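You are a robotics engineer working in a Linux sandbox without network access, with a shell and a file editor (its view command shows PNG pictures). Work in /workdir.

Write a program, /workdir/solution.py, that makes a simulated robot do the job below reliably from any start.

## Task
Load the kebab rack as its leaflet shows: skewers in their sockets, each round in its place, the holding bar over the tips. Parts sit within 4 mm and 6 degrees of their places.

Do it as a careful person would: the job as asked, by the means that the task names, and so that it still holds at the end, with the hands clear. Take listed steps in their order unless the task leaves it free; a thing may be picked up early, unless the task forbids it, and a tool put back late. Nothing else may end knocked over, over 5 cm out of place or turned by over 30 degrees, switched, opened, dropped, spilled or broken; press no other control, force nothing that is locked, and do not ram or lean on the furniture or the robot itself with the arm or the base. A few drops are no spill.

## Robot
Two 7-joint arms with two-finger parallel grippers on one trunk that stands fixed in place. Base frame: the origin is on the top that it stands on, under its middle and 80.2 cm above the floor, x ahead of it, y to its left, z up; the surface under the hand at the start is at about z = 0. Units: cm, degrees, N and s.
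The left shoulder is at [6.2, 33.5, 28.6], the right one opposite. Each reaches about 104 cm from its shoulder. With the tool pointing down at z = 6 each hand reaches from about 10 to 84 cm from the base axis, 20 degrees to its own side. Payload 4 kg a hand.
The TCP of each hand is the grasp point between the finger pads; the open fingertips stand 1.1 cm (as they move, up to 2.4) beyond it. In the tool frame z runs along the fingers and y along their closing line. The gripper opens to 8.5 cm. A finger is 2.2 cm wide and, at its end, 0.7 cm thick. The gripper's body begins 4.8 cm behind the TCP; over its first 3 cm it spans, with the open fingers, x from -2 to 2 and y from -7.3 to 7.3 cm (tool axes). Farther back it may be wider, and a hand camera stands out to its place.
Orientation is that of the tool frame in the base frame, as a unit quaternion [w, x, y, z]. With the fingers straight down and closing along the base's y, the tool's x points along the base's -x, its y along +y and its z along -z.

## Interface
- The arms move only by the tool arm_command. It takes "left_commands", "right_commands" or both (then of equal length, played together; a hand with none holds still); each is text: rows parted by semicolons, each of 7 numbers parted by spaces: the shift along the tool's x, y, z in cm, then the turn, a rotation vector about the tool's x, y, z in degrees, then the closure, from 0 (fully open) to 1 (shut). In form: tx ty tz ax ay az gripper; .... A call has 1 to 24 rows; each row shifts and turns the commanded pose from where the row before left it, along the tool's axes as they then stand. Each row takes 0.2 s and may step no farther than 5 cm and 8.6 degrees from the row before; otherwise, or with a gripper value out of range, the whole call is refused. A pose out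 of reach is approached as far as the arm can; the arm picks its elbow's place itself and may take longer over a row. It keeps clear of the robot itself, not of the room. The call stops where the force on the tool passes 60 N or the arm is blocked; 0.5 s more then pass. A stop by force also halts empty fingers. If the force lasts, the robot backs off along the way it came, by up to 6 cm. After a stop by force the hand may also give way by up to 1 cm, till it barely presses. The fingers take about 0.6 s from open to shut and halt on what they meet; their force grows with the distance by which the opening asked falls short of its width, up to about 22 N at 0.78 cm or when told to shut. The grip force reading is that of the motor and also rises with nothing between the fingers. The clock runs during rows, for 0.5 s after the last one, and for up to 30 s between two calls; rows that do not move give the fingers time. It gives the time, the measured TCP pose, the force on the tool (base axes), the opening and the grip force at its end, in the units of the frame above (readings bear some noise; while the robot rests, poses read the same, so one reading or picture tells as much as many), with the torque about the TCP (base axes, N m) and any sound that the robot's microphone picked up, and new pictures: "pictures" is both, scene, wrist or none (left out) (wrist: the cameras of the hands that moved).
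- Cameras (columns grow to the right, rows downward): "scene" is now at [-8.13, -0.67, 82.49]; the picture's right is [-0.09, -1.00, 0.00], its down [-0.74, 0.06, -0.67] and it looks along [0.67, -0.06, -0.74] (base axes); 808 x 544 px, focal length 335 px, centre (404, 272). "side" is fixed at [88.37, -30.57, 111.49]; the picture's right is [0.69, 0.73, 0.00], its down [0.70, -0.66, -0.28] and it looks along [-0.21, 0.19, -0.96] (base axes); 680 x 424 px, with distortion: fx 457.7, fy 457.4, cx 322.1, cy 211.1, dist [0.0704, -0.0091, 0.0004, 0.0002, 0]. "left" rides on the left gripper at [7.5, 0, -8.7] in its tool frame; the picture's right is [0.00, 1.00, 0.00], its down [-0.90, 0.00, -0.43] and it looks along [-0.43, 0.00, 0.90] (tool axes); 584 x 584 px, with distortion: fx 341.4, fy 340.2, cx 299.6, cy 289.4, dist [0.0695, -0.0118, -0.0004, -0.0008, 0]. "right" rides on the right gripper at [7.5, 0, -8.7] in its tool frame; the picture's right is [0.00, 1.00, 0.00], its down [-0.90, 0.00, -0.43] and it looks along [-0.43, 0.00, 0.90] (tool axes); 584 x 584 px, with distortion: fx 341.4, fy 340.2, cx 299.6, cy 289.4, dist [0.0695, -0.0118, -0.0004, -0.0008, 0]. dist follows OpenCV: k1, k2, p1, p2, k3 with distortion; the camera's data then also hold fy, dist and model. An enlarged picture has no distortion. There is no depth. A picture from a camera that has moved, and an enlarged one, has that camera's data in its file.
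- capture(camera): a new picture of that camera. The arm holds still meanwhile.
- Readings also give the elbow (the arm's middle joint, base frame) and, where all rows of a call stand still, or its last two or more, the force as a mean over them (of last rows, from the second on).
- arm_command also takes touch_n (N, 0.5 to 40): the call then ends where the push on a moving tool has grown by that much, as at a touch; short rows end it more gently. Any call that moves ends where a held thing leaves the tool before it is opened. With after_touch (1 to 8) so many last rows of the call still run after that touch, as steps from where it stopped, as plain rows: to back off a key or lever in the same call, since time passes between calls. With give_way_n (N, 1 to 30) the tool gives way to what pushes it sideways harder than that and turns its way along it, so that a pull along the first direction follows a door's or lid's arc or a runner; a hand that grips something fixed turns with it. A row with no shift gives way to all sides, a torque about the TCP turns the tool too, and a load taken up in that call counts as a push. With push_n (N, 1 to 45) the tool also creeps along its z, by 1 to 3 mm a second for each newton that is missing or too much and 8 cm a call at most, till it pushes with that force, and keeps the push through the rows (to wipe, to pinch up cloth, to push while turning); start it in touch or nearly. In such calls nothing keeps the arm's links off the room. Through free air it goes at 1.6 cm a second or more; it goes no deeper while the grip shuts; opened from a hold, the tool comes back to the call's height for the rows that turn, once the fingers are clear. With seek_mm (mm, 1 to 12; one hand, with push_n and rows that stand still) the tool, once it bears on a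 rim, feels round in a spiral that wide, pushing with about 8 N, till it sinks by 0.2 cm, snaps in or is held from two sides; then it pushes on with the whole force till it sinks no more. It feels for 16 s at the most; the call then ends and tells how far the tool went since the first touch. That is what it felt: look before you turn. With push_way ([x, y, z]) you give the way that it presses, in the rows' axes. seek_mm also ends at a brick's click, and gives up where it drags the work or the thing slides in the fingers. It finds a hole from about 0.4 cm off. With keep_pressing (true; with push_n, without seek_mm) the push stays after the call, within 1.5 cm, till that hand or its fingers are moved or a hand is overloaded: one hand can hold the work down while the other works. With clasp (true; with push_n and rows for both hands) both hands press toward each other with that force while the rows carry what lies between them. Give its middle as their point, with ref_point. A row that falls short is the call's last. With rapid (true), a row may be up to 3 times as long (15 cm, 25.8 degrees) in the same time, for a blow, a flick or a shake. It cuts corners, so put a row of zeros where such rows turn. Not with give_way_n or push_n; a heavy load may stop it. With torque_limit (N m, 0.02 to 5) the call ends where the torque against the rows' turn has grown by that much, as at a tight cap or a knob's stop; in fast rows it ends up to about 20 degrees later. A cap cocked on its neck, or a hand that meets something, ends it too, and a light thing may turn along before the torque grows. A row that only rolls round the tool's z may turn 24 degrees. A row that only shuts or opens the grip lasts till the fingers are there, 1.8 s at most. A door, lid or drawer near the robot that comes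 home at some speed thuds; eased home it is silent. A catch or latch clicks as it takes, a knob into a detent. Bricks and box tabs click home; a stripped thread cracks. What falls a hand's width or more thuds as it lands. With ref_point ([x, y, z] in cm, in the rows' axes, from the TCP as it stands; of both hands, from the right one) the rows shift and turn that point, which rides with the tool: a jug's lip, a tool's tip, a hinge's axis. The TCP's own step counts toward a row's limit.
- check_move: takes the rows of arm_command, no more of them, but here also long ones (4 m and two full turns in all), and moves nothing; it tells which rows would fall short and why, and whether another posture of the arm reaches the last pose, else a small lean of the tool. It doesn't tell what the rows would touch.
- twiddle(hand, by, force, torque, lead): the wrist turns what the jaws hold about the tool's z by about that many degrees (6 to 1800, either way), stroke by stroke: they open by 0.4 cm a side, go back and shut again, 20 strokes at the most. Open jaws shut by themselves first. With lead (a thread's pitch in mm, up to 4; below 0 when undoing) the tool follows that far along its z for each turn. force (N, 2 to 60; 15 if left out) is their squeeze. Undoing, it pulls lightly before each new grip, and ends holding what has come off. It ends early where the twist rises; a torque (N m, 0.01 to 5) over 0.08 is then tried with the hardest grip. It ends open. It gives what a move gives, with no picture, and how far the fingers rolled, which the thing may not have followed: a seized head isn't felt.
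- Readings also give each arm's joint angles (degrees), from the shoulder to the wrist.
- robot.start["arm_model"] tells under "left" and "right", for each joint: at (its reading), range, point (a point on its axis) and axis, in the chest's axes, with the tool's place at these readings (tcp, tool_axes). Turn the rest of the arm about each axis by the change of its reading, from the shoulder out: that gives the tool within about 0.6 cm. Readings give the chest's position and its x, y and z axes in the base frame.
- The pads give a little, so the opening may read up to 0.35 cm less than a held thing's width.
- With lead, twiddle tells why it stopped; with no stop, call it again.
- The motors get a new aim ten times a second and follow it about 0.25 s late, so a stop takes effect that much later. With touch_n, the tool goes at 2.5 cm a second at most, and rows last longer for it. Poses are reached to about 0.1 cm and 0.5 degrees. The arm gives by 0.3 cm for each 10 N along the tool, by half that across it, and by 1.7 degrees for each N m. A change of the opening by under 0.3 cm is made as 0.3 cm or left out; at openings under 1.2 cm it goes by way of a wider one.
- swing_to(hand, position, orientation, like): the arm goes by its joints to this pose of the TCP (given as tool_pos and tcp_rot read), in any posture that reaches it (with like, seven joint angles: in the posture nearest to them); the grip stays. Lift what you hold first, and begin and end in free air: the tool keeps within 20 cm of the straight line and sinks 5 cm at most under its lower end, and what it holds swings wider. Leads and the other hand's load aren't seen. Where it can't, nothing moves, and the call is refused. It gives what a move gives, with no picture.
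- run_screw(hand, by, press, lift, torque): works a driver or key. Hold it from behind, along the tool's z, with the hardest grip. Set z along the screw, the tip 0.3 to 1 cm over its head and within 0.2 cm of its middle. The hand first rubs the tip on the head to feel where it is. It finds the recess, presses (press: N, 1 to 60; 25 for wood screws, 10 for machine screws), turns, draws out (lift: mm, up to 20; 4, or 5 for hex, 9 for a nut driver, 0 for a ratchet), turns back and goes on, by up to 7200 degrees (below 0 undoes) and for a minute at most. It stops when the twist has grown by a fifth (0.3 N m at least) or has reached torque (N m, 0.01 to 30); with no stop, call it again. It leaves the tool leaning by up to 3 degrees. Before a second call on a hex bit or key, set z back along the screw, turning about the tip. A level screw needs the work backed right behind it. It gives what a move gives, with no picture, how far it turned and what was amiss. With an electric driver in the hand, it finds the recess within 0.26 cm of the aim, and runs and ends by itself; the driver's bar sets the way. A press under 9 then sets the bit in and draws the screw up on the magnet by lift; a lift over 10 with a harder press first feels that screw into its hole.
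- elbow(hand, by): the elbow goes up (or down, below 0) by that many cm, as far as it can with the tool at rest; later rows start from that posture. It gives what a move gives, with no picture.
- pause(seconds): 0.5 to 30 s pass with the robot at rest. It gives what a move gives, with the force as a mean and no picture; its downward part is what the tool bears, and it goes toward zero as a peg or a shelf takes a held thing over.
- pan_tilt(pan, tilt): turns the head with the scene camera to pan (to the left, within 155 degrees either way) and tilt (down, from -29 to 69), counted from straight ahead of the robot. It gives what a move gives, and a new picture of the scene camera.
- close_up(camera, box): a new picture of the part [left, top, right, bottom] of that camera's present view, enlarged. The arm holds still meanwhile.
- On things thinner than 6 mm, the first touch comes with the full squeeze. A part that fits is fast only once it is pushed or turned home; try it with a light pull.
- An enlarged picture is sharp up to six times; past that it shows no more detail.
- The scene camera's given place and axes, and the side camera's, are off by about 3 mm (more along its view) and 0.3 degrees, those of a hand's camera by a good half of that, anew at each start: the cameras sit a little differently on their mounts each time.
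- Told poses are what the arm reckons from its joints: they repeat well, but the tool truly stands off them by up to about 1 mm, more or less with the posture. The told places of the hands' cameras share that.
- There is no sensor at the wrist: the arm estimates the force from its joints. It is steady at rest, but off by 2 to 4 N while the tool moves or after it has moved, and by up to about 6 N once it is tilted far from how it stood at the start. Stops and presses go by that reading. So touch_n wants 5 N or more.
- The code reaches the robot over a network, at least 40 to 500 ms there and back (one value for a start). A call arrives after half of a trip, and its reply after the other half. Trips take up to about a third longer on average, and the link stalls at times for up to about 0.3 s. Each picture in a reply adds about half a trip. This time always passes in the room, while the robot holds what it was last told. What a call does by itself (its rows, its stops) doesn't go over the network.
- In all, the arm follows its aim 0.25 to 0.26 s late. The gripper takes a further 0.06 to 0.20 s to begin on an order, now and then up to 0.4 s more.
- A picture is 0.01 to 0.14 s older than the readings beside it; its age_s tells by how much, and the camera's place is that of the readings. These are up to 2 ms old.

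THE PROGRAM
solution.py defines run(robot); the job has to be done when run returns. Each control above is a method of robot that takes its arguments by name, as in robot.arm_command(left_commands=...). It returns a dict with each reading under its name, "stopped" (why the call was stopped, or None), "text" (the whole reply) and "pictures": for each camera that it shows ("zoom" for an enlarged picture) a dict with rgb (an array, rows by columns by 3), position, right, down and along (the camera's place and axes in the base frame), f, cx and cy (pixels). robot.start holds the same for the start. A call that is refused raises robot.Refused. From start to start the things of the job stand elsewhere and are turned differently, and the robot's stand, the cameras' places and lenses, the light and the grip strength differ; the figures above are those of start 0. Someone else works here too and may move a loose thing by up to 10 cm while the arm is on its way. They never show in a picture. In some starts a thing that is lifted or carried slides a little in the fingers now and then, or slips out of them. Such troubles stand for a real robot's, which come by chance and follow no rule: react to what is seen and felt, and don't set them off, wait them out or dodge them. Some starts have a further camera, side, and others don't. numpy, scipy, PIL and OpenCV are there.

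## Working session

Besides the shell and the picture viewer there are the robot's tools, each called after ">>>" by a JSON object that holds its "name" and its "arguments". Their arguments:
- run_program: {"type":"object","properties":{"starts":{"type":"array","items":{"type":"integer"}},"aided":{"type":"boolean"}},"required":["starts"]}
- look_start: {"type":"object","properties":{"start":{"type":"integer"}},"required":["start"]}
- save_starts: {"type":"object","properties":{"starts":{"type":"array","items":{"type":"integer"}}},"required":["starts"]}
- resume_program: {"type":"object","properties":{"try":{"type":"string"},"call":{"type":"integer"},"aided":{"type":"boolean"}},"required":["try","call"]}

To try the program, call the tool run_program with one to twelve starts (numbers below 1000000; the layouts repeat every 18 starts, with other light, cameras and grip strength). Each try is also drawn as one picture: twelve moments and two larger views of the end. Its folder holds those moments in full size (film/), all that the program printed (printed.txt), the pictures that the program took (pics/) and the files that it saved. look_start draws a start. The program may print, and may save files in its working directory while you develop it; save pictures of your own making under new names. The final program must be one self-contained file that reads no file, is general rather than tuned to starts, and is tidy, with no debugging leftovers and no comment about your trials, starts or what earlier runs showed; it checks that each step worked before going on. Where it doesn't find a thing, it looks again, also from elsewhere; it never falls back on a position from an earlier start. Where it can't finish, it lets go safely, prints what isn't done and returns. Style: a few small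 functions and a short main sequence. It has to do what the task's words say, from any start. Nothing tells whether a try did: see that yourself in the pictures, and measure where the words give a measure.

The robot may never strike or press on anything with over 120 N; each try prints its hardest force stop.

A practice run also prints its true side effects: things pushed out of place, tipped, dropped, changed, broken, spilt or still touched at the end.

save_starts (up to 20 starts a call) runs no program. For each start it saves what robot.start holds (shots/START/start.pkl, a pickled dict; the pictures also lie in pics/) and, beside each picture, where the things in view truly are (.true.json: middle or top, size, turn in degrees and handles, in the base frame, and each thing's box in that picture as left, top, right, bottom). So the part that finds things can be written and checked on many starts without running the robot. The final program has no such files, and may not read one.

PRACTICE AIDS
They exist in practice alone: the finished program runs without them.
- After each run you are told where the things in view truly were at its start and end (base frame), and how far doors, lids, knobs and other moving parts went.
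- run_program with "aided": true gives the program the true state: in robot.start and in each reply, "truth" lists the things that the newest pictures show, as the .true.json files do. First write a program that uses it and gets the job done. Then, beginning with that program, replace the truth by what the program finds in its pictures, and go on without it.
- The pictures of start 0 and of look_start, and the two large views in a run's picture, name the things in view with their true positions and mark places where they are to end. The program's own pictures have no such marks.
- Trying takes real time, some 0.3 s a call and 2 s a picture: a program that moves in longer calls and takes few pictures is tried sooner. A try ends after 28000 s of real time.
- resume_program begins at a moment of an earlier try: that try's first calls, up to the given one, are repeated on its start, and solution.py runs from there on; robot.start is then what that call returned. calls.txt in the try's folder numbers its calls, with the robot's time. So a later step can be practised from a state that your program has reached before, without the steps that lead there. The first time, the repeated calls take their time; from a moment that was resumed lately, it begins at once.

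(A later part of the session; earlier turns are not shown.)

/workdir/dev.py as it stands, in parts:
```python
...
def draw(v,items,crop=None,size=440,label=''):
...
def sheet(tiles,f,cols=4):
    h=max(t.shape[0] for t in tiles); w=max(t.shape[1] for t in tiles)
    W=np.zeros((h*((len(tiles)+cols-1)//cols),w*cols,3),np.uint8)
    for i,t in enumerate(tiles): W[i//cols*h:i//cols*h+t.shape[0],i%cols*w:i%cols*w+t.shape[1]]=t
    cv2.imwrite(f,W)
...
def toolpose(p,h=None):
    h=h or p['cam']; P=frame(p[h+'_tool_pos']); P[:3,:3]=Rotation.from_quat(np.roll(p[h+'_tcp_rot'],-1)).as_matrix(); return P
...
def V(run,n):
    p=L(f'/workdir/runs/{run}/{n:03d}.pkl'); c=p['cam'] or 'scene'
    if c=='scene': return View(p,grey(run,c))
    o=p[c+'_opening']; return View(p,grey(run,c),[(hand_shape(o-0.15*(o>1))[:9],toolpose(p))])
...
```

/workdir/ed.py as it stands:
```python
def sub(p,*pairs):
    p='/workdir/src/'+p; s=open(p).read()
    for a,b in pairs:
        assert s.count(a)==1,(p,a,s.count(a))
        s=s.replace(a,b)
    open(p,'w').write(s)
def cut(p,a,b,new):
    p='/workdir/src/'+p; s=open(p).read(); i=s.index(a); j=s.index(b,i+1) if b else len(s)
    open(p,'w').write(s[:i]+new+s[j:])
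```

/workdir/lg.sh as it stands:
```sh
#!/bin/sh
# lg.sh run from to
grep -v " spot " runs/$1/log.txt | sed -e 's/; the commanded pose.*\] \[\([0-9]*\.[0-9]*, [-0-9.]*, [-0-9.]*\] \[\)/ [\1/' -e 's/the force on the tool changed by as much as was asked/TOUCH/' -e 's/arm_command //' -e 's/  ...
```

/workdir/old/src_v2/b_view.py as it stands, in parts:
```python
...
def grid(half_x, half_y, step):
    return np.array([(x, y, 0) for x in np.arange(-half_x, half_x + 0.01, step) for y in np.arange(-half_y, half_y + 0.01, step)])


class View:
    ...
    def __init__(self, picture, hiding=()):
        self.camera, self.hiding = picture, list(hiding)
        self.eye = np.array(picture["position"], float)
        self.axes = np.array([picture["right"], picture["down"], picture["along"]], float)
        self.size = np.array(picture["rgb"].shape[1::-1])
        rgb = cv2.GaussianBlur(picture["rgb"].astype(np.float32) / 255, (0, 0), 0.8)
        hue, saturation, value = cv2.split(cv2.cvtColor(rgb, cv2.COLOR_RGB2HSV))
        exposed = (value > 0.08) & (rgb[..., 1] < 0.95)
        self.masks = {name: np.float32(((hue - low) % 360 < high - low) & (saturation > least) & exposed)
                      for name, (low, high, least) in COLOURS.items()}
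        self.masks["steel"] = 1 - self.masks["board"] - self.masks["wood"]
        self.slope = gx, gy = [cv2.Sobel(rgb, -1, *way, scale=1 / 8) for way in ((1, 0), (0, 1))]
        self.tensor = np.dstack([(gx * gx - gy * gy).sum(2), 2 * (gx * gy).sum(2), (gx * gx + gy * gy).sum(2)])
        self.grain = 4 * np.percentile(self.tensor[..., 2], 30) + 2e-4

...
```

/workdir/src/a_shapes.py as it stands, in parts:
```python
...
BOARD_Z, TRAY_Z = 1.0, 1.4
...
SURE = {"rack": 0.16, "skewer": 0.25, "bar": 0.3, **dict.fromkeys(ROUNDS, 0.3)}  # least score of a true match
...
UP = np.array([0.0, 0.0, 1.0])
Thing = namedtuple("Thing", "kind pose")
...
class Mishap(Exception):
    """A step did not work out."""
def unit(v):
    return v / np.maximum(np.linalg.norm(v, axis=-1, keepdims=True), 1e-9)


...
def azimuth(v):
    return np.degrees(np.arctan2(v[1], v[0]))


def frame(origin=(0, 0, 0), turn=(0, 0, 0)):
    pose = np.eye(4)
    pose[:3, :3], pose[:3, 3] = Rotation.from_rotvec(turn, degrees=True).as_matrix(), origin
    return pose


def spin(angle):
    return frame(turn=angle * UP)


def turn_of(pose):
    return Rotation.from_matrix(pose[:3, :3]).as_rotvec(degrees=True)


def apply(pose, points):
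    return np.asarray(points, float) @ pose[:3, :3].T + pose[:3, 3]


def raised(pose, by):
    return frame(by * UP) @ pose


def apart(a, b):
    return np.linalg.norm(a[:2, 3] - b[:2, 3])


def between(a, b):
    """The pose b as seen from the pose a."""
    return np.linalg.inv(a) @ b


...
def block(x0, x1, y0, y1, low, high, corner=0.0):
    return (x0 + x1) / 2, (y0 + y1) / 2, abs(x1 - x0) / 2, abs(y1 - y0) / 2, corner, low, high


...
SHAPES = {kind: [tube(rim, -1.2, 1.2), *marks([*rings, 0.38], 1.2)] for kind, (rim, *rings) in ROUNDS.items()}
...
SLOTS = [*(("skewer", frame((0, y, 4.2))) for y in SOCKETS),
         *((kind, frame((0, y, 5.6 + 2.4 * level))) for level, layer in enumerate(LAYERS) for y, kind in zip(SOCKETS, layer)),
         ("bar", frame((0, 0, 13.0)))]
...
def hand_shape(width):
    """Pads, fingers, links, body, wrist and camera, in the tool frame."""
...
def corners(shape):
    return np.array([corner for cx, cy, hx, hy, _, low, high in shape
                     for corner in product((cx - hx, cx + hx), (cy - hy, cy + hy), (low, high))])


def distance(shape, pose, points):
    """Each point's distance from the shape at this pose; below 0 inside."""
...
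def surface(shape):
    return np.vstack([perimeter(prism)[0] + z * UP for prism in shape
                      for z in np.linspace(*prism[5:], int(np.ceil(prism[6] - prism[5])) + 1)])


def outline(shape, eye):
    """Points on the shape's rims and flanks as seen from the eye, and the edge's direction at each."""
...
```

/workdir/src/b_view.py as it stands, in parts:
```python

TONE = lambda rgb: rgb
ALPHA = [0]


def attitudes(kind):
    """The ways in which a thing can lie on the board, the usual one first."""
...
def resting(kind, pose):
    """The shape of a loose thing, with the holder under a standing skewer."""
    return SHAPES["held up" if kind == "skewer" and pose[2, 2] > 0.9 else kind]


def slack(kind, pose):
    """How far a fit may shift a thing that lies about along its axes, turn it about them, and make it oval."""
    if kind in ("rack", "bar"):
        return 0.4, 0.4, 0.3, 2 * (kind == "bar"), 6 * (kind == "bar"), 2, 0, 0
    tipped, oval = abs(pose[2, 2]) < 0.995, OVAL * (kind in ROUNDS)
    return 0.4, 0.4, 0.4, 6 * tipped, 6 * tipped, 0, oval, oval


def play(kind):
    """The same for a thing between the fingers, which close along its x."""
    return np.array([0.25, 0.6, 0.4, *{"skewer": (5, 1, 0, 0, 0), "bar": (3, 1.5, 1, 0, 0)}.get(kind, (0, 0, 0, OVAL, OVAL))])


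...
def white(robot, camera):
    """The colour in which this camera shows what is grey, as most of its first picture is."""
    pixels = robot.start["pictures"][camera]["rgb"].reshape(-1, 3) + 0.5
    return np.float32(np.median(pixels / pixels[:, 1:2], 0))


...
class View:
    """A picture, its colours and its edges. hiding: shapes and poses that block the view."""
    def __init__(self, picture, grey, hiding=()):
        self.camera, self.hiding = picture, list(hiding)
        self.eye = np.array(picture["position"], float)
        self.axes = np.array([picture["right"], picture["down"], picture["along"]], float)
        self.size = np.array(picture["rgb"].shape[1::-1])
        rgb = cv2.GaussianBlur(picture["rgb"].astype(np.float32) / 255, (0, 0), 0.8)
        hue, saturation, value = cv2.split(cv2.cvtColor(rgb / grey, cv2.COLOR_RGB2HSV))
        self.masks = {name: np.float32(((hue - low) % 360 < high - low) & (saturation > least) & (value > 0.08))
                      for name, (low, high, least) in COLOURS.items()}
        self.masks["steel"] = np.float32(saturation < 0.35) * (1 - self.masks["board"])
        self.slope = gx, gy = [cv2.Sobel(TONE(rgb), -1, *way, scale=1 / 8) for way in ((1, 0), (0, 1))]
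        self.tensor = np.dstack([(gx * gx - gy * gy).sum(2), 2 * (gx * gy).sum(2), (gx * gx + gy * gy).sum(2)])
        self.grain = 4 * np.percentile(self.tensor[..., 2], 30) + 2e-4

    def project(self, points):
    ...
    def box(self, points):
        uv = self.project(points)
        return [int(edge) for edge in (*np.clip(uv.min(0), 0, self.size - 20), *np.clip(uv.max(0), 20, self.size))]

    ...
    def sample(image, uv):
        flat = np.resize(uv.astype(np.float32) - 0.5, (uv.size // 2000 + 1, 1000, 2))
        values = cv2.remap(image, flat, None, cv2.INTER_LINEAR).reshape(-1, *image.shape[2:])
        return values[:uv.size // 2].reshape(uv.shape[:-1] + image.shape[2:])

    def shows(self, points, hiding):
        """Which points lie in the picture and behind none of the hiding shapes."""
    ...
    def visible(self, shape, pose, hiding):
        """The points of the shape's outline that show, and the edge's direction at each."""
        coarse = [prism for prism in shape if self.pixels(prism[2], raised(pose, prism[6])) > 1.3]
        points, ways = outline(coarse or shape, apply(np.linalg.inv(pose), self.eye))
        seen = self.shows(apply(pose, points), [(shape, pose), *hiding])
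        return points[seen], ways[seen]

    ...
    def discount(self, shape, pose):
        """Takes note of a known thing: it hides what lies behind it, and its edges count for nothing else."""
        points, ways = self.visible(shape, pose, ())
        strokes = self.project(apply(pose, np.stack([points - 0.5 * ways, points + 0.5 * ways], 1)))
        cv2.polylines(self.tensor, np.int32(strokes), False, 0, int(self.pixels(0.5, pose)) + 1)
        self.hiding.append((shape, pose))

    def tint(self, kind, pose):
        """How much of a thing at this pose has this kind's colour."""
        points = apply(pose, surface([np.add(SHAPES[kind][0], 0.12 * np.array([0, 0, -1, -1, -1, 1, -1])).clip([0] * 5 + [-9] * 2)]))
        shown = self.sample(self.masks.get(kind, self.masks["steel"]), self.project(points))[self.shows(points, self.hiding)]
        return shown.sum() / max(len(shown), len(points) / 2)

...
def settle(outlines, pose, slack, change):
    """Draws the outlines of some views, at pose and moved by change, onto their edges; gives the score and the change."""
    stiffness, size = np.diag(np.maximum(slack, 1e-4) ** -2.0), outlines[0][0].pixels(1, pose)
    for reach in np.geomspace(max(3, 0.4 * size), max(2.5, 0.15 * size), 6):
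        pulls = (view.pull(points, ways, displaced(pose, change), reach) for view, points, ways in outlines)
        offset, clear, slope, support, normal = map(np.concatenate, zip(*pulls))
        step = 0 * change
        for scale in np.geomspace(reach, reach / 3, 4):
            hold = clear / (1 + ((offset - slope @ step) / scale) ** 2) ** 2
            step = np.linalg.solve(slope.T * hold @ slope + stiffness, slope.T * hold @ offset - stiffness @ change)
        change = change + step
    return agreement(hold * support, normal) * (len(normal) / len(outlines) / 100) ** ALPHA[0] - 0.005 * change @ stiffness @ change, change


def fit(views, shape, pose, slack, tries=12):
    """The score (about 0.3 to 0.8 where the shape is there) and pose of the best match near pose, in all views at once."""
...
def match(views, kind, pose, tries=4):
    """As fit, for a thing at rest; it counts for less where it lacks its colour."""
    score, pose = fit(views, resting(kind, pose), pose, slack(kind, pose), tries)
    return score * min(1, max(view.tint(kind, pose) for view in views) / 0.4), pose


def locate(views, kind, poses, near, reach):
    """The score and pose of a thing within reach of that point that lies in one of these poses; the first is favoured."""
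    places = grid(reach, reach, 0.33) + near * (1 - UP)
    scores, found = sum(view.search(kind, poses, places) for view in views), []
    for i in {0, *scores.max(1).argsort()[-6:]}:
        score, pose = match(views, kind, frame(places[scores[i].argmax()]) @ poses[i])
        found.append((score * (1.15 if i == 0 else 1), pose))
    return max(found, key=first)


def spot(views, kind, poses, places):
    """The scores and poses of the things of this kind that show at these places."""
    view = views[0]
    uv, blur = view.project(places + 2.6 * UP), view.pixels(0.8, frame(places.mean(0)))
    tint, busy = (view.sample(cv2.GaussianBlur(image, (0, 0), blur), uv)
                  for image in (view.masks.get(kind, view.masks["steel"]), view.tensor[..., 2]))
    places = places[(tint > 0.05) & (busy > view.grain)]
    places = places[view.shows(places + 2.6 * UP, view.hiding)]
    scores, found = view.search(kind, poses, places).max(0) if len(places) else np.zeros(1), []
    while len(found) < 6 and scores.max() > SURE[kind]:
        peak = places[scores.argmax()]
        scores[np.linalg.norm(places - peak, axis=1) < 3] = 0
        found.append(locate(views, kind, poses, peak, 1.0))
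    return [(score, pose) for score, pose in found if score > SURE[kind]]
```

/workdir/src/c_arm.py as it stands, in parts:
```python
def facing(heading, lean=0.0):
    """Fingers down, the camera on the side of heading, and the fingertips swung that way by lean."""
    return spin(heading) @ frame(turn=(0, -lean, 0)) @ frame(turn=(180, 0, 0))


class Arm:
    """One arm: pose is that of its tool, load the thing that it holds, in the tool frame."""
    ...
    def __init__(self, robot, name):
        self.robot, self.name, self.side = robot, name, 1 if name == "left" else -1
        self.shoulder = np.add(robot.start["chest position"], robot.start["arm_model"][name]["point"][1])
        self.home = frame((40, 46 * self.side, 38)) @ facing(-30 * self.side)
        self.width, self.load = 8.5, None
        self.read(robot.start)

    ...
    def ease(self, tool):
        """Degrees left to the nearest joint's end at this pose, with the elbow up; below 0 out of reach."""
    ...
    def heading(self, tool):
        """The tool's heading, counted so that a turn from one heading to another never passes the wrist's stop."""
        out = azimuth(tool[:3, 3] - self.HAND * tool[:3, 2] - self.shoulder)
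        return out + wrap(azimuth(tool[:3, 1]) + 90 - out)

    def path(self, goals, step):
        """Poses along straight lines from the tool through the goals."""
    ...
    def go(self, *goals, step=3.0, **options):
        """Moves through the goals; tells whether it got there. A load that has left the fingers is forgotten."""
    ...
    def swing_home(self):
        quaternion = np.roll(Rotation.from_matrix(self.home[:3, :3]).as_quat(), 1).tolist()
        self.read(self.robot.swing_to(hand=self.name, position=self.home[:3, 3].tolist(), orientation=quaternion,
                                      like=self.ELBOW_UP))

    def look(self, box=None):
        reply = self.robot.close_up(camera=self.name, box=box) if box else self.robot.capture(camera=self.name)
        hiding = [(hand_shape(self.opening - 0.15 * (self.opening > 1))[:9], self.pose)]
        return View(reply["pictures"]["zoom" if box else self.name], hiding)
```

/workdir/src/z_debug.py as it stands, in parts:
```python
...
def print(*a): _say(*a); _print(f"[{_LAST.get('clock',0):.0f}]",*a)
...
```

```bash
cd /workdir && python - <<'E'
from ed import *
sub('b_view.py',
("[cv2.Sobel(TONE(rgb), -1, *way, scale=1 / 8)","[cv2.Sobel(rgb, -1, *way, scale=1 / 8)"),
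(" * (len(normal) / len(outlines) / 100) ** ALPHA[0] -"," -"),
("TONE = lambda rgb: rgb\nALPHA = [0]\n\n\n",""),
('''        points = apply(pose, surface([np.add(SHAPES[kind][0], 0.12 * np.array([0, 0, -1, -1, -1, 1, -1])).clip([0] * 5 + [-9] * 2)]))
''','''        body = surface(SHAPES[kind][:1])
        points = apply(pose, body * (1 - 0.12 / body.max(0)))
'''),
('''    """As fit, for a thing at rest; it counts for less where it lacks its colour."""
    score, pose = fit(views, resting(kind, pose), pose, slack(kind, pose), tries)
    return score * min(1, max(view.tint(kind, pose) for view in views) / 0.4), pose
''','''    """As fit, for a thing at rest; it counts for less where little of it shows, or where it lacks its colour."""
    shape = resting(kind, pose)
    score, pose = fit(views, shape, pose, slack(kind, pose), tries)
    shown = np.mean([len(view.visible(shape, pose, view.hiding)[0]) for view in views]) / len(outline(shape, 99 + UP)[0])
    return score * (2 * shown) ** 0.5 * min(1, max(view.tint(kind, pose) for view in views) / 0.3), pose
'''),
("(1.15 if i == 0 else 1)","(1.2 if i == 0 else 1)"))
sub('c_arm.py',
('''        self.width, self.load = 8.5, None
''','''        self.width, self.load, self.grey = 8.5, None, white(robot, name)
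'''),
('''else self.name], hiding)''','''else self.name], self.grey, hiding)'''))
E
cat > src/d_bench.py <<'E'


class Bench:
    """What is known of the table: the board, the rack with what is on it, the loose things, and the room left free."""

    def __init__(self, robot):
        self.robot, self.arms = robot, [Arm(robot, "left"), Arm(robot, "right")]
        self.board = self.rack = self.last_stop = None
        self.loaded, self.loose, self.fixtures = list(SHAPES["rack"]), [], [np.zeros((0, 3))]
        self.wanted, self.doubted, self.bumps = Counter(kind for kind, _ in SLOTS), [], []

    def missing(self):
        return self.wanted - Counter(kind for kind, _ in self.loose)

    def forget(self, thing):
        self.loose = [other for other in self.loose if other is not thing]

    def add(self, kind, slot):
        """Notes that a thing now sits in this slot of the rack."""
        _, y, z = slot[:3, 3]
        self.loaded += [tuple(np.add(prism, (0, y, 0, 0, 0, z, z))) for prism in SHAPES[kind]]
        self.wanted[kind] -= 1
        self.doubted, self.bumps = [], []

    def obstacles(self, arm, near, reach, but=None):
        """Points on all that stands within reach of the pose near, other than this arm and the thing but."""
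        things = [(resting(*thing), thing.pose) for thing in self.loose if thing is not but]
        things += [(hand_shape(8.5), other.home) for other in self.arms if other is not arm]
        things += [] if self.rack is None else [(self.loaded, self.rack)]
        points = np.vstack(self.fixtures + self.bumps + [apply(pose, surface(shape)) for shape, pose in things])
        return points[np.linalg.norm(points[:, :2] - near[:2, 3], axis=1) < reach]

    def floor(self, points, margin=0.0):
        """The height of the table, the board (taken wider by the margin) or the tray under each point."""
        def over(pose, half):
            return pose is not None and np.all(abs(apply(np.linalg.inv(pose), points)[:, :2]) < half, 1)

        return np.maximum(BOARD_Z * over(self.board, self.half + margin), TRAY_Z * over(self.rack, (6, 15)))

    def over_floor(self, tool, width):
        """The tool's pose, raised as far as it takes to keep the hand off the floor."""
        points = apply(tool, corners(hand_shape(width)))
        return raised(tool, max(0, (self.floor(points, 2) + 0.15 - points[:, 2]).max()))

    def leeway(self, arm, near, reach):
        """A function that tells how well a pose of the tool keeps clear of things and the joints' ends; 1 is plenty."""
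        points, shapes = self.obstacles(arm, near, reach + 32), [(hand_shape(max(arm.width, arm.opening)), np.eye(4))]
        shapes += [(SHAPES[arm.load.kind], arm.load.pose)] if arm.load else []
        tree = cKDTree(points)

        def margin(tool):
            close = points[tree.query_ball_point(apply(tool, (0, 0, -7)), 21)]
            return min(1, arm.ease(tool) / 10, *(distance(shape, tool @ pose, close).min(initial=9) / 2 for shape, pose in shapes))

        return margin

    def travel(self, arm, goal):
        """Takes the hand and its load to the goal by the shortest of some ways that is in reach and clear of everything."""
        self.park(but=arm)
        load, line, across = arm.load, arm.path([goal], 1.0), unit(np.cross(UP, (goal - arm.pose)[:3, 3]))
        margin = self.leeway(arm, line[len(line) // 2], apart(arm.pose, goal) / 2)

        def length(way):
            return np.linalg.norm(np.diff([pose[:3, 3] for pose in (arm.pose, *way)], axis=0), axis=1).sum()

        ends = min(margin(arm.pose), margin(goal))
        ways = [[frame(side * across + max(0, top - pose[2, 3]) * UP) @ pose for pose in (line[i], line[-1 - j])] + [goal]
                for i, j in product((0, len(line) // 4, len(line) // 2 - 1), repeat=2)
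                for top in (0, 17, 21, 24, 28, 33) for side in (0, -6, 6)]
        for least, way in product((0.9 * ends - 0.05, min(0.3, ends - 0.3)), sorted(ways, key=length)):
            if all(margin(tool) > least for tool in arm.path(way, 1.5)):
                arrived, self.last_stop = arm.go(*way), arm.pose[:3, 3]
                if arrived and arm.load is load:
                    return
                raise Mishap(f"the {load.kind} has left the fingers" if arm.load is not load else "the arm was stopped")
        raise Mishap("there is no clear way")

    def park(self, but=None):
        for arm in self.arms:
            if arm is not but and np.linalg.norm((arm.pose - arm.home)[:3, 3]) > 2:
                self.travel(arm, arm.home)
                arm.swing_home()


def head_view(robot, box=None):
    reply = robot.close_up(camera="scene", box=box) if box else robot.capture(camera="scene")
    return View(reply["pictures"]["zoom" if box else "scene"], white(robot, "scene"))


def look_twice(bench, arm, tool, width):
    """A view from this pose of the tool, where the hand ends, and one from beside it."""
    arm.width, views = width, []
    margin = bench.leeway(arm, tool, 0)
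    beside = max((raised(tool @ frame((0, side, 0)), up) for up in (1, 5) for side in (-7, 7)),
                 key=lambda pose: margin(pose) - apart(pose, arm.pose) / 100)
    for pose in (beside, tool):
        bench.travel(arm, pose)
        views.insert(0, arm.look())
    return views


def look_down(bench, point):
    """Two views of the board about that point, by the hand that gets best above it."""
    options = [(min(arm.ease(tool), 35) - apart(tool, arm.pose) / 20 - abs(arm.heading(tool) - arm.heading(arm.pose)) / 30, arm, tool)
               for arm in bench.arms for heading in range(0, 360, 20)
               for tool in [frame(point * (1 - UP) + 24 * UP) @ facing(heading, 25) @ frame((-10, 0, -3))]]
    return look_twice(bench, *max(options, key=first)[1:], 8.5)


def outward(pose):
    """The same pose, or its half turn: the one whose x points away from the robot."""
    return pose @ spin(180 * (pose[:2, 0] @ pose[:2, 3] < 0))


def distinct(matches, known=()):
    """The poses of the matches, the best first, without those that repeat a better or a known one."""
    poses = list(known)
    for _, pose in sorted(matches, key=first, reverse=True):
        if all(apart(pose, other) > 2.5 for other in poses):
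            poses.append(pose)
    return poses[len(known):]


def find_board(bench):
    """Finds the blue board; its frame has y along it and x away from the robot."""
    places = grid(60, 90, 0.5) + [65, 0, BOARD_Z]
    for pan in (None, 0, 45, -45):
        if pan is not None:
            bench.robot.pan_tilt(pan=pan, tilt=48)
        view = head_view(bench.robot)
        blue = np.uint8(view.sample(view.masks["board"], view.project(places)) > 0.5).reshape(241, -1)
        _, labels = cv2.connectedComponents(cv2.morphologyEx(blue, cv2.MORPH_OPEN, np.ones((5, 5))))
        patch = places[labels.ravel() == np.bincount(labels.ravel(), blue.ravel()).argmax()]
        centre, size, angle = cv2.minAreaRect(np.float32(patch[:, :2]))
        if 70 < max(size) < 110 and view.shows(patch, ()).all():
            bench.board = outward(frame((*centre, 0), (angle + 90 * (size[0] > size[1])) * UP))
            bench.half = np.sort(size) / 2
            return note_clutter(bench, view)
    raise Mishap("the board is not in sight")


def note_clutter(bench, view):
    """Whatever isn't bare table behind the board, the leaflet above all, is kept clear of."""
    points = apply(bench.board, [(-bench.half[0] - back, y, z) for back in range(2, 30, 2) for y in range(-60, 61, 2)
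                                 for z in range(1, 26, 2) if z < 2 * back])
    bare = cv2.erode(cv2.medianBlur(view.masks["wood"] + view.masks["board"], 3), np.ones((3, 3)))
    bench.fixtures.append(points[view.sample(bare, view.project(points)) < 0.5])


def find_rack(bench, sights, places):
    """Finds the rack in these sights, and then again from close by."""
    for rough in (outward(pose) for views in sights for pose in distinct(spot(views, "rack", attitudes("rack"), places))):
        score, rack = relocate(look_down(bench, rough[:3, 3]), "rack", rough, 2.5)
        if score > SURE["rack"]:
            bench.rack = rack
            return


def refresh(bench, views, near, reach):
    """Measures the rack, and the loose things within reach of that point, anew in a hand's views."""
    if bench.rack is not None and views[0].shows(apply(bench.rack, grid(5, 14, 2)), ()).mean() > 0.6:
        score, rack = fit(views, bench.loaded, bench.rack, slack("rack", bench.rack))
        bench.rack = rack if score > SURE["rack"] else bench.rack
    for i, (kind, old) in enumerate(bench.loose):
        if apart(old, frame(near)) < reach:
            score, new = relocate(views, kind, old, 2)
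            bench.loose[i] = Thing(kind, new if score > SURE[kind] else old)


def sightings(bench):
    """Batches of sights of the board: from where a hand last was, from the head, then from the hands all along it."""
    def from_above(point):
        views = look_down(bench, point)
        refresh(bench, views, point, 30)
        known = [(resting(*thing), thing.pose) for thing in bench.loose]
        for view, (shape, pose) in product(views, known + [(bench.loaded, bench.rack)] * (bench.rack is not None)):
            view.discount(shape, pose)
        return [views]

    if bench.last_stop is not None:
        yield from_above(bench.last_stop)
    else:
        whole = head_view(bench.robot)
        yield [[head_view(bench.robot, whole.box(apply(bench.board, corners([block(-24, 20, y - 26, y + 26, 0, 7)]))))]
               for y in np.array([0, -0.62, 0.62]) * bench.half[1]]
    for x, y in ((0.3, 0), (0, -0.7), (0, 0.7), (-0.7, 0.35), (-0.7, -0.35)):
        yield from_above(apply(bench.board, (*bench.half * (x, y), 0)))


def survey(bench, kinds):
    """Finds the rack and the missing things of these kinds, looking from more places while any are not found."""
    places, doubted = apply(bench.board, grid(*(bench.half + 15), 0.5)), []
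    for sights in sightings(bench):
        stereo = len(sights[0]) > 1
        within = places[bench.floor(places, 15 if stereo else 3) > 0]
        if bench.rack is None:
            find_rack(bench, sights, within)
        for kind in set(kinds) & set(bench.missing()):
            poses = attitudes(kind)[:1 if kind == "skewer" and not stereo else None]
            matches = [found for views in sights for found in spot(views, kind, poses, within)]
            for pose in distinct(matches, [thing.pose for thing in bench.loose if thing.kind == kind]):
                if any(apart(pose, other) < 2 for other in bench.doubted):
                    doubted.append(Thing(kind, pose))
                elif bench.missing()[kind]:
                    bench.loose.append(Thing(kind, pose))
        if bench.rack is not None and not set(kinds) & set(bench.missing()):
            return
    bench.loose += doubted[:1]
    if bench.rack is None:
        raise Mishap("the rack is not in sight")


def review(bench, views, thing):
    """Measures a loose thing and what is round it anew in a hand's views; gives that thing as it now lies."""
    near = thing.pose[:3, 3]
    bench.forget(thing)
    refresh(bench, views, near, 12)
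    for view in views:
        view.hiding.append((bench.loaded, bench.rack))
    levels = dict.fromkeys(bench.floor(np.vstack([near, near + grid(3, 3, 3)])))
    poses = [raised(pose, level - BOARD_Z) for level in levels for pose in attitudes(thing.kind)]
    score, pose = max(locate(views, thing.kind, poses, near, 3), match(views, *thing), key=first)
    if score < SURE[thing.kind]:
        bench.doubted.append(thing.pose)
        raise Mishap(f"the {thing.kind} is not where it was")
    bench.loose.append(Thing(thing.kind, pose))
    return bench.loose[-1]


def seated(bench, views, kind, slot):
    """Whether the views show a thing of this kind in this slot of the rack."""
    for view in views:
        view.hiding.append((bench.loaded, bench.rack))
    score, pose = fit(views, SHAPES[kind], bench.rack @ slot, slack(kind, slot))
    return score > 0.7 * SURE[kind] and np.linalg.norm((pose - bench.rack @ slot)[:3, 3]) < 0.8
E
python - <<'E'
from ed import *
sub('b_view.py',('''def spot(views''','''def relocate(views, kind, pose, reach):
    """The same for a thing that lies as in this pose."""
    return locate(views, kind, [frame(-pose[:3, 3] * (1 - UP)) @ pose], pose[:3, 3], reach)


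def spot(views'''))
E
grep -n "fit #.* \(onion\|corn\|zucchini\|sausage\|skewer\|bar\) " runs/017_start12/log.txt | head -8; sh lg.sh 017_start5 0 4000 | grep -B3 -A2 "left the tool" | cut -c1-170;  sh lg.sh 016_start14 0 4000 | grep -B3 -A2 "left the tool"| cut -c1-170
```

```text
6:[81|18]   fit #8 skewer 0.47 moved [-0.01  0.01 -0.09] tilt 0.0 err [-0.03  0.09 -0.12] truetilt 0
7:[89|23]   fit #10 skewer 0.54 moved [-0.13 -0.02  0.02] tilt 0.2 err [ 0.22  0.14 -0.17] truetilt 0
11:[99|30]   fit #12 skewer 0.56 moved [-0.01 -0.01 -0.01] tilt 0.4 err [ 0.21  0.11 -0.13] truetilt 0
14:[110|37]   fit #13 skewer 0.39 moved [-0.02 -0.11 -0.11] tilt 0.0 err [ 0.25  0.12 -0.18] truetilt 0
18:[123|42]   fit #15 skewer 0.49 moved [0.03 0.01 0.02] tilt 0.0 err [ 0.01  0.1  -0.1 ] truetilt 0
19:[131|47]   fit #17 skewer 0.56 moved [ 0.09 -0.08  0.04] tilt 0.5 err [ 0.17  0.07 -0.17] truetilt 0
22:[142|54]   fit #18 skewer 0.38 moved [ 0.02 -0.01 -0.21] tilt 0.0 err [ 0.1   0.11 -0.15] truetilt 0
25:[159|60]   fit #20 skewer 0.42 moved [-0.03  0.03 -0.06] tilt 0.0 err [ 0.05 -0.31 -0.16] truetilt 0
[117|45] PLAN 2s skewer [67.3 50.06 3.78] left lean 0 h 40 -> -80 [-0. 7. 4.2] drop 0.0 
[124|47] locate #17 skewer 0.55 [67.58 49.93 3.86] tilt 0 err [0.08 -0.07 0.26] truetilt 0
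[129|50] fit #18 skewer 0.45 moved [0.08 0.13 0.22] tilt 0.0 err [0.16 0.05 0.48] truetilt 0
[135|53] ! left stopped in row 10 (left hand): the held thing left the tool [57.05, 37.16, 17.69] [0.6, 2.1, 1.3] open 0.0 [1. 34. 10. 85. -6. 62. 32.]
[135|53] Trying again: the skewer has left the fingers.
[142|61] survey 50s 11 of 11
--
[207|73] PLAN 5s corn [44.68 15.31 2.44] right lean 25 h 120 -> 90 [-0. -7. 5.6] drop 2.0 
[222|76] locate #31 corn 0.68 [44.79 15.37 2.64] tilt 0 err [-0.01 -0.03 0.44] truetilt 0
[226|79] fit #32 corn 0.53 moved [-0. -0.01 -0.27] tilt 0.0 err [-0.01 -0.04 0.18] truetilt 0
[233|82] ! right stopped in row 9 (right hand): the held thing left the tool [52.55, 7.61, 21.0] [-2.4, 0.8, -3.7] open 0.4 [14. 45. -32. 70. -2. 60. 69.]
[233|82] Trying again: the corn has left the fingers.
[242|90] survey 4s 10 of 10grep: runs/016_start14/log.txt: No such file or directory
```

```bash
cd /workdir && cat > t17.py <<'E'
from dev import *
R=[]
for run in ['019_start24','017_start0','017_start5','017_start12','017_start13','019_start31']:
    for f in sorted(glob.glob(f'runs/{run}/*.pkl')):
        n=int(f[-7:-4]); p=pickle.load(open(f,'rb'))
        if p['cam'] not in('left','right') or 'dist' in p or not 3<p[p['cam']+'_opening']<4.6: continue
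        v=V(run,n); tool=toolpose(p)
        c=[t for t in p['truth'] if 'round' in t['name'] and np.linalg.norm(t['centre']-tool[:3,3])<3.5]
        if not c: continue
        t=c[0]; k=t['name'].split()[0]; pose=frame(t['centre'])@spin(azimuth(tool[:3,1]))
        out=[]
        for pitch in (0,-10,10,-20,20,-30,30):
            q=pose@frame(1.2*UP,(pitch,0,0))@frame(-1.2*UP); pl=play(k); pl[3]=4*(pitch!=0)
            s,q=fit([v],SHAPES[k],q,pl,8); s*=(len(v.visible(SHAPES[k],q,v.hiding)[0])/60)**.5; out.append((s,turn_of(between(pose,q))[0],q))
        pl=play(k); pl[3]=5; s,q=fit([v],SHAPES[k],pose,pl,20)
        b=max(out[1:],key=first)
        print(run[9:],n,k,'true',t['tilt'],f'flat {out[0][0]:.2f} err',out[0][2][:3,3]-t['centre'],f'other {b[0]:.2f} at {b[1]:.0f}  free {turn_of(between(pose,q))[0]:.1f}')
E
python t17.py
```

```text
24 30 onion true 19 flat 0.46 err [-0.31  0.04 -0.86] other 0.64 at 20  free 7.4
24 32 onion true 19 flat 0.44 err [-0.3   0.02 -0.87] other 0.59 at 20  free 6.8
24 41 onion true 0 flat 0.62 err [ 0.02  0.18 -0.61] other 0.61 at -1  free -0.9
0 25 corn true 0 flat 0.56 err [ 0.09  0.12 -0.77] other 0.55 at 0  free 0.3
0 36 onion true 0 flat 0.72 err [-0.04  0.14 -0.27] other 0.76 at -5  free 0.7
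0 41 zucchini true 0 flat 0.61 err [-0.09  0.05 -0.46] other 0.62 at -5  free -3.8
0 46 sausage true 0 flat 0.40 err [ 0.06  0.17 -0.68] other 0.38 at -1  free -2.2
0 51 corn true 0 flat 0.55 err [-0.08  0.09 -0.33] other 0.54 at 0  free 0.4
0 74 sausage true 0 flat 0.41 err [-0.12  0.14  0.09] other 0.41 at -1  free -0.5
0 79 zucchini true 4 flat 0.35 err [-0.13  0.25 -0.18] other 0.37 at -11  free -11.0
0 84 onion true 0 flat 0.76 err [ 0.04  0.03 -0.61] other 0.68 at 0  free 0.2
5 40 corn true 0 flat 0.48 err [-0.16  0.08  0.17] other 0.47 at 1  free 0.6
5 45 onion true 0 flat 0.80 err [-0.1   0.    0.31] other 0.78 at 0  free 0.5
5 56 sausage true 0 flat 0.38 err [ 0.04 -0.04 -0.09] other 0.40 at -5  free -0.8
5 73 zucchini true 0 flat 0.53 err [ 0.03 -0.1  -0.52] other 0.57 at -5  free -0.4
12 29 corn true 0 flat 0.60 err [-0.19 -0.04 -0.39] other 0.55 at -0  free -0.2
12 34 onion true 0 flat 0.69 err [-0.23 -0.15 -0.22] other 0.64 at -0  free -0.4
12 39 zucchini true 0 flat 0.54 err [ 0.04  0.05 -0.48] other 0.59 at -6  free -0.9
12 44 sausage true 1 flat 0.41 err [-0.23 -0.02 -0.2 ] other 0.41 at 1  free -1.4
12 46 sausage true 0 flat 0.35 err [-0.2   0.03 -0.21] other 0.40 at -17  free 1.5
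12 51 corn true 1 flat 0.42 err [-0.22 -0.14 -0.43] other 0.42 at -0  free -0.4
12 53 corn true 0 flat 0.43 err [-0.19 -0.1  -0.37] other 0.40 at -0  free -0.2
12 58 sausage true 0 flat 0.32 err [-0.21 -0.05 -0.18] other 0.39 at -15  free -0.9
12 63 zucchini true 0 flat 0.49 err [-0.21 -0.14 -0.32] other 0.62 at -7  free 0.9
12 65 zucchini true 1 flat 0.43 err [-0.24 -0.13 -0.4 ] other 0.55 at -8  free 1.8
12 70 sausage true 4 flat 0.43 err [-0.25 -0.06 -0.04] other 0.44 at -15  free 0.3
12 81 onion true 0 flat 0.65 err [-0.14 -0.06 -0.28] other 0.60 at -0  free -0.4
13 25 corn true 0 flat 0.47 err [ 0.19  0.06 -0.47] other 0.43 at 0  free 0.3
13 34 onion true 0 flat 0.74 err [-0.02 -0.12 -0.19] other 0.71 at -1  free -0.8
13 45 zucchini true 1 flat 0.42 err [ 0.03 -0.11 -0.07] other 0.52 at 1  free -3.1
13 50 sausage true 0 flat 0.34 err [-0.15 -0.1  -0.38] other 0.45 at -11  free -2.0
13 55 corn true 0 flat 0.58 err [-0.11 -0.15 -0.33] other 0.54 at 0  free 0.4
13 60 sausage true 0 flat 0.44 err [ 0.08 -0.03  0.05] other 0.39 at -14  free -0.5
13 62 sausage true 0 flat 0.39 err [ 0.14 -0.06 -0.03] other 0.36 at 2  free -0.9
13 67 zucchini true 0 flat 0.51 err [-0.08 -0.12 -0.38] other 0.63 at -5  free -4.5
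13 72 sausage true 0 flat 0.46 err [-0.02 -0.14  0.03] other 0.46 at 3  free 3.0
13 77 onion true 0 flat 0.75 err [ 0.13 -0.15 -0.21] other 0.73 at 6  free 1.0
31 39 onion true 1 flat 0.64 err [-0.08  0.11 -0.05] other 0.61 at 1  free 0.9
```

```bash
cd /workdir && cat > t18.py <<'E'
from dev import *
T=[]
for run,n in [('017_start12',58),('017_start12',63),('017_start13',50),('017_start0',25),('017_start0',46),('017_start0',84)]:
    v=V(run,n); p=v.camera; tool=toolpose(p)
    t=[t for t in p['truth'] if 'round' in t['name'] and np.linalg.norm(t['centre']-tool[:3,3])<3.5][0]; k=t['name'].split()[0]; pose=frame(t['centre'])@spin(azimuth(tool[:3,1]))
    s,q=fit([v],SHAPES[k],pose,play(k),20)
    T.append(draw(v,[(SHAPES[k],q)],size=480,label=f'{s:.2f} {q[:3,3]-t["centre"]}'))
sheet(T,'v/a.png',3)
E
python t18.py
```

```text
(no output)
```

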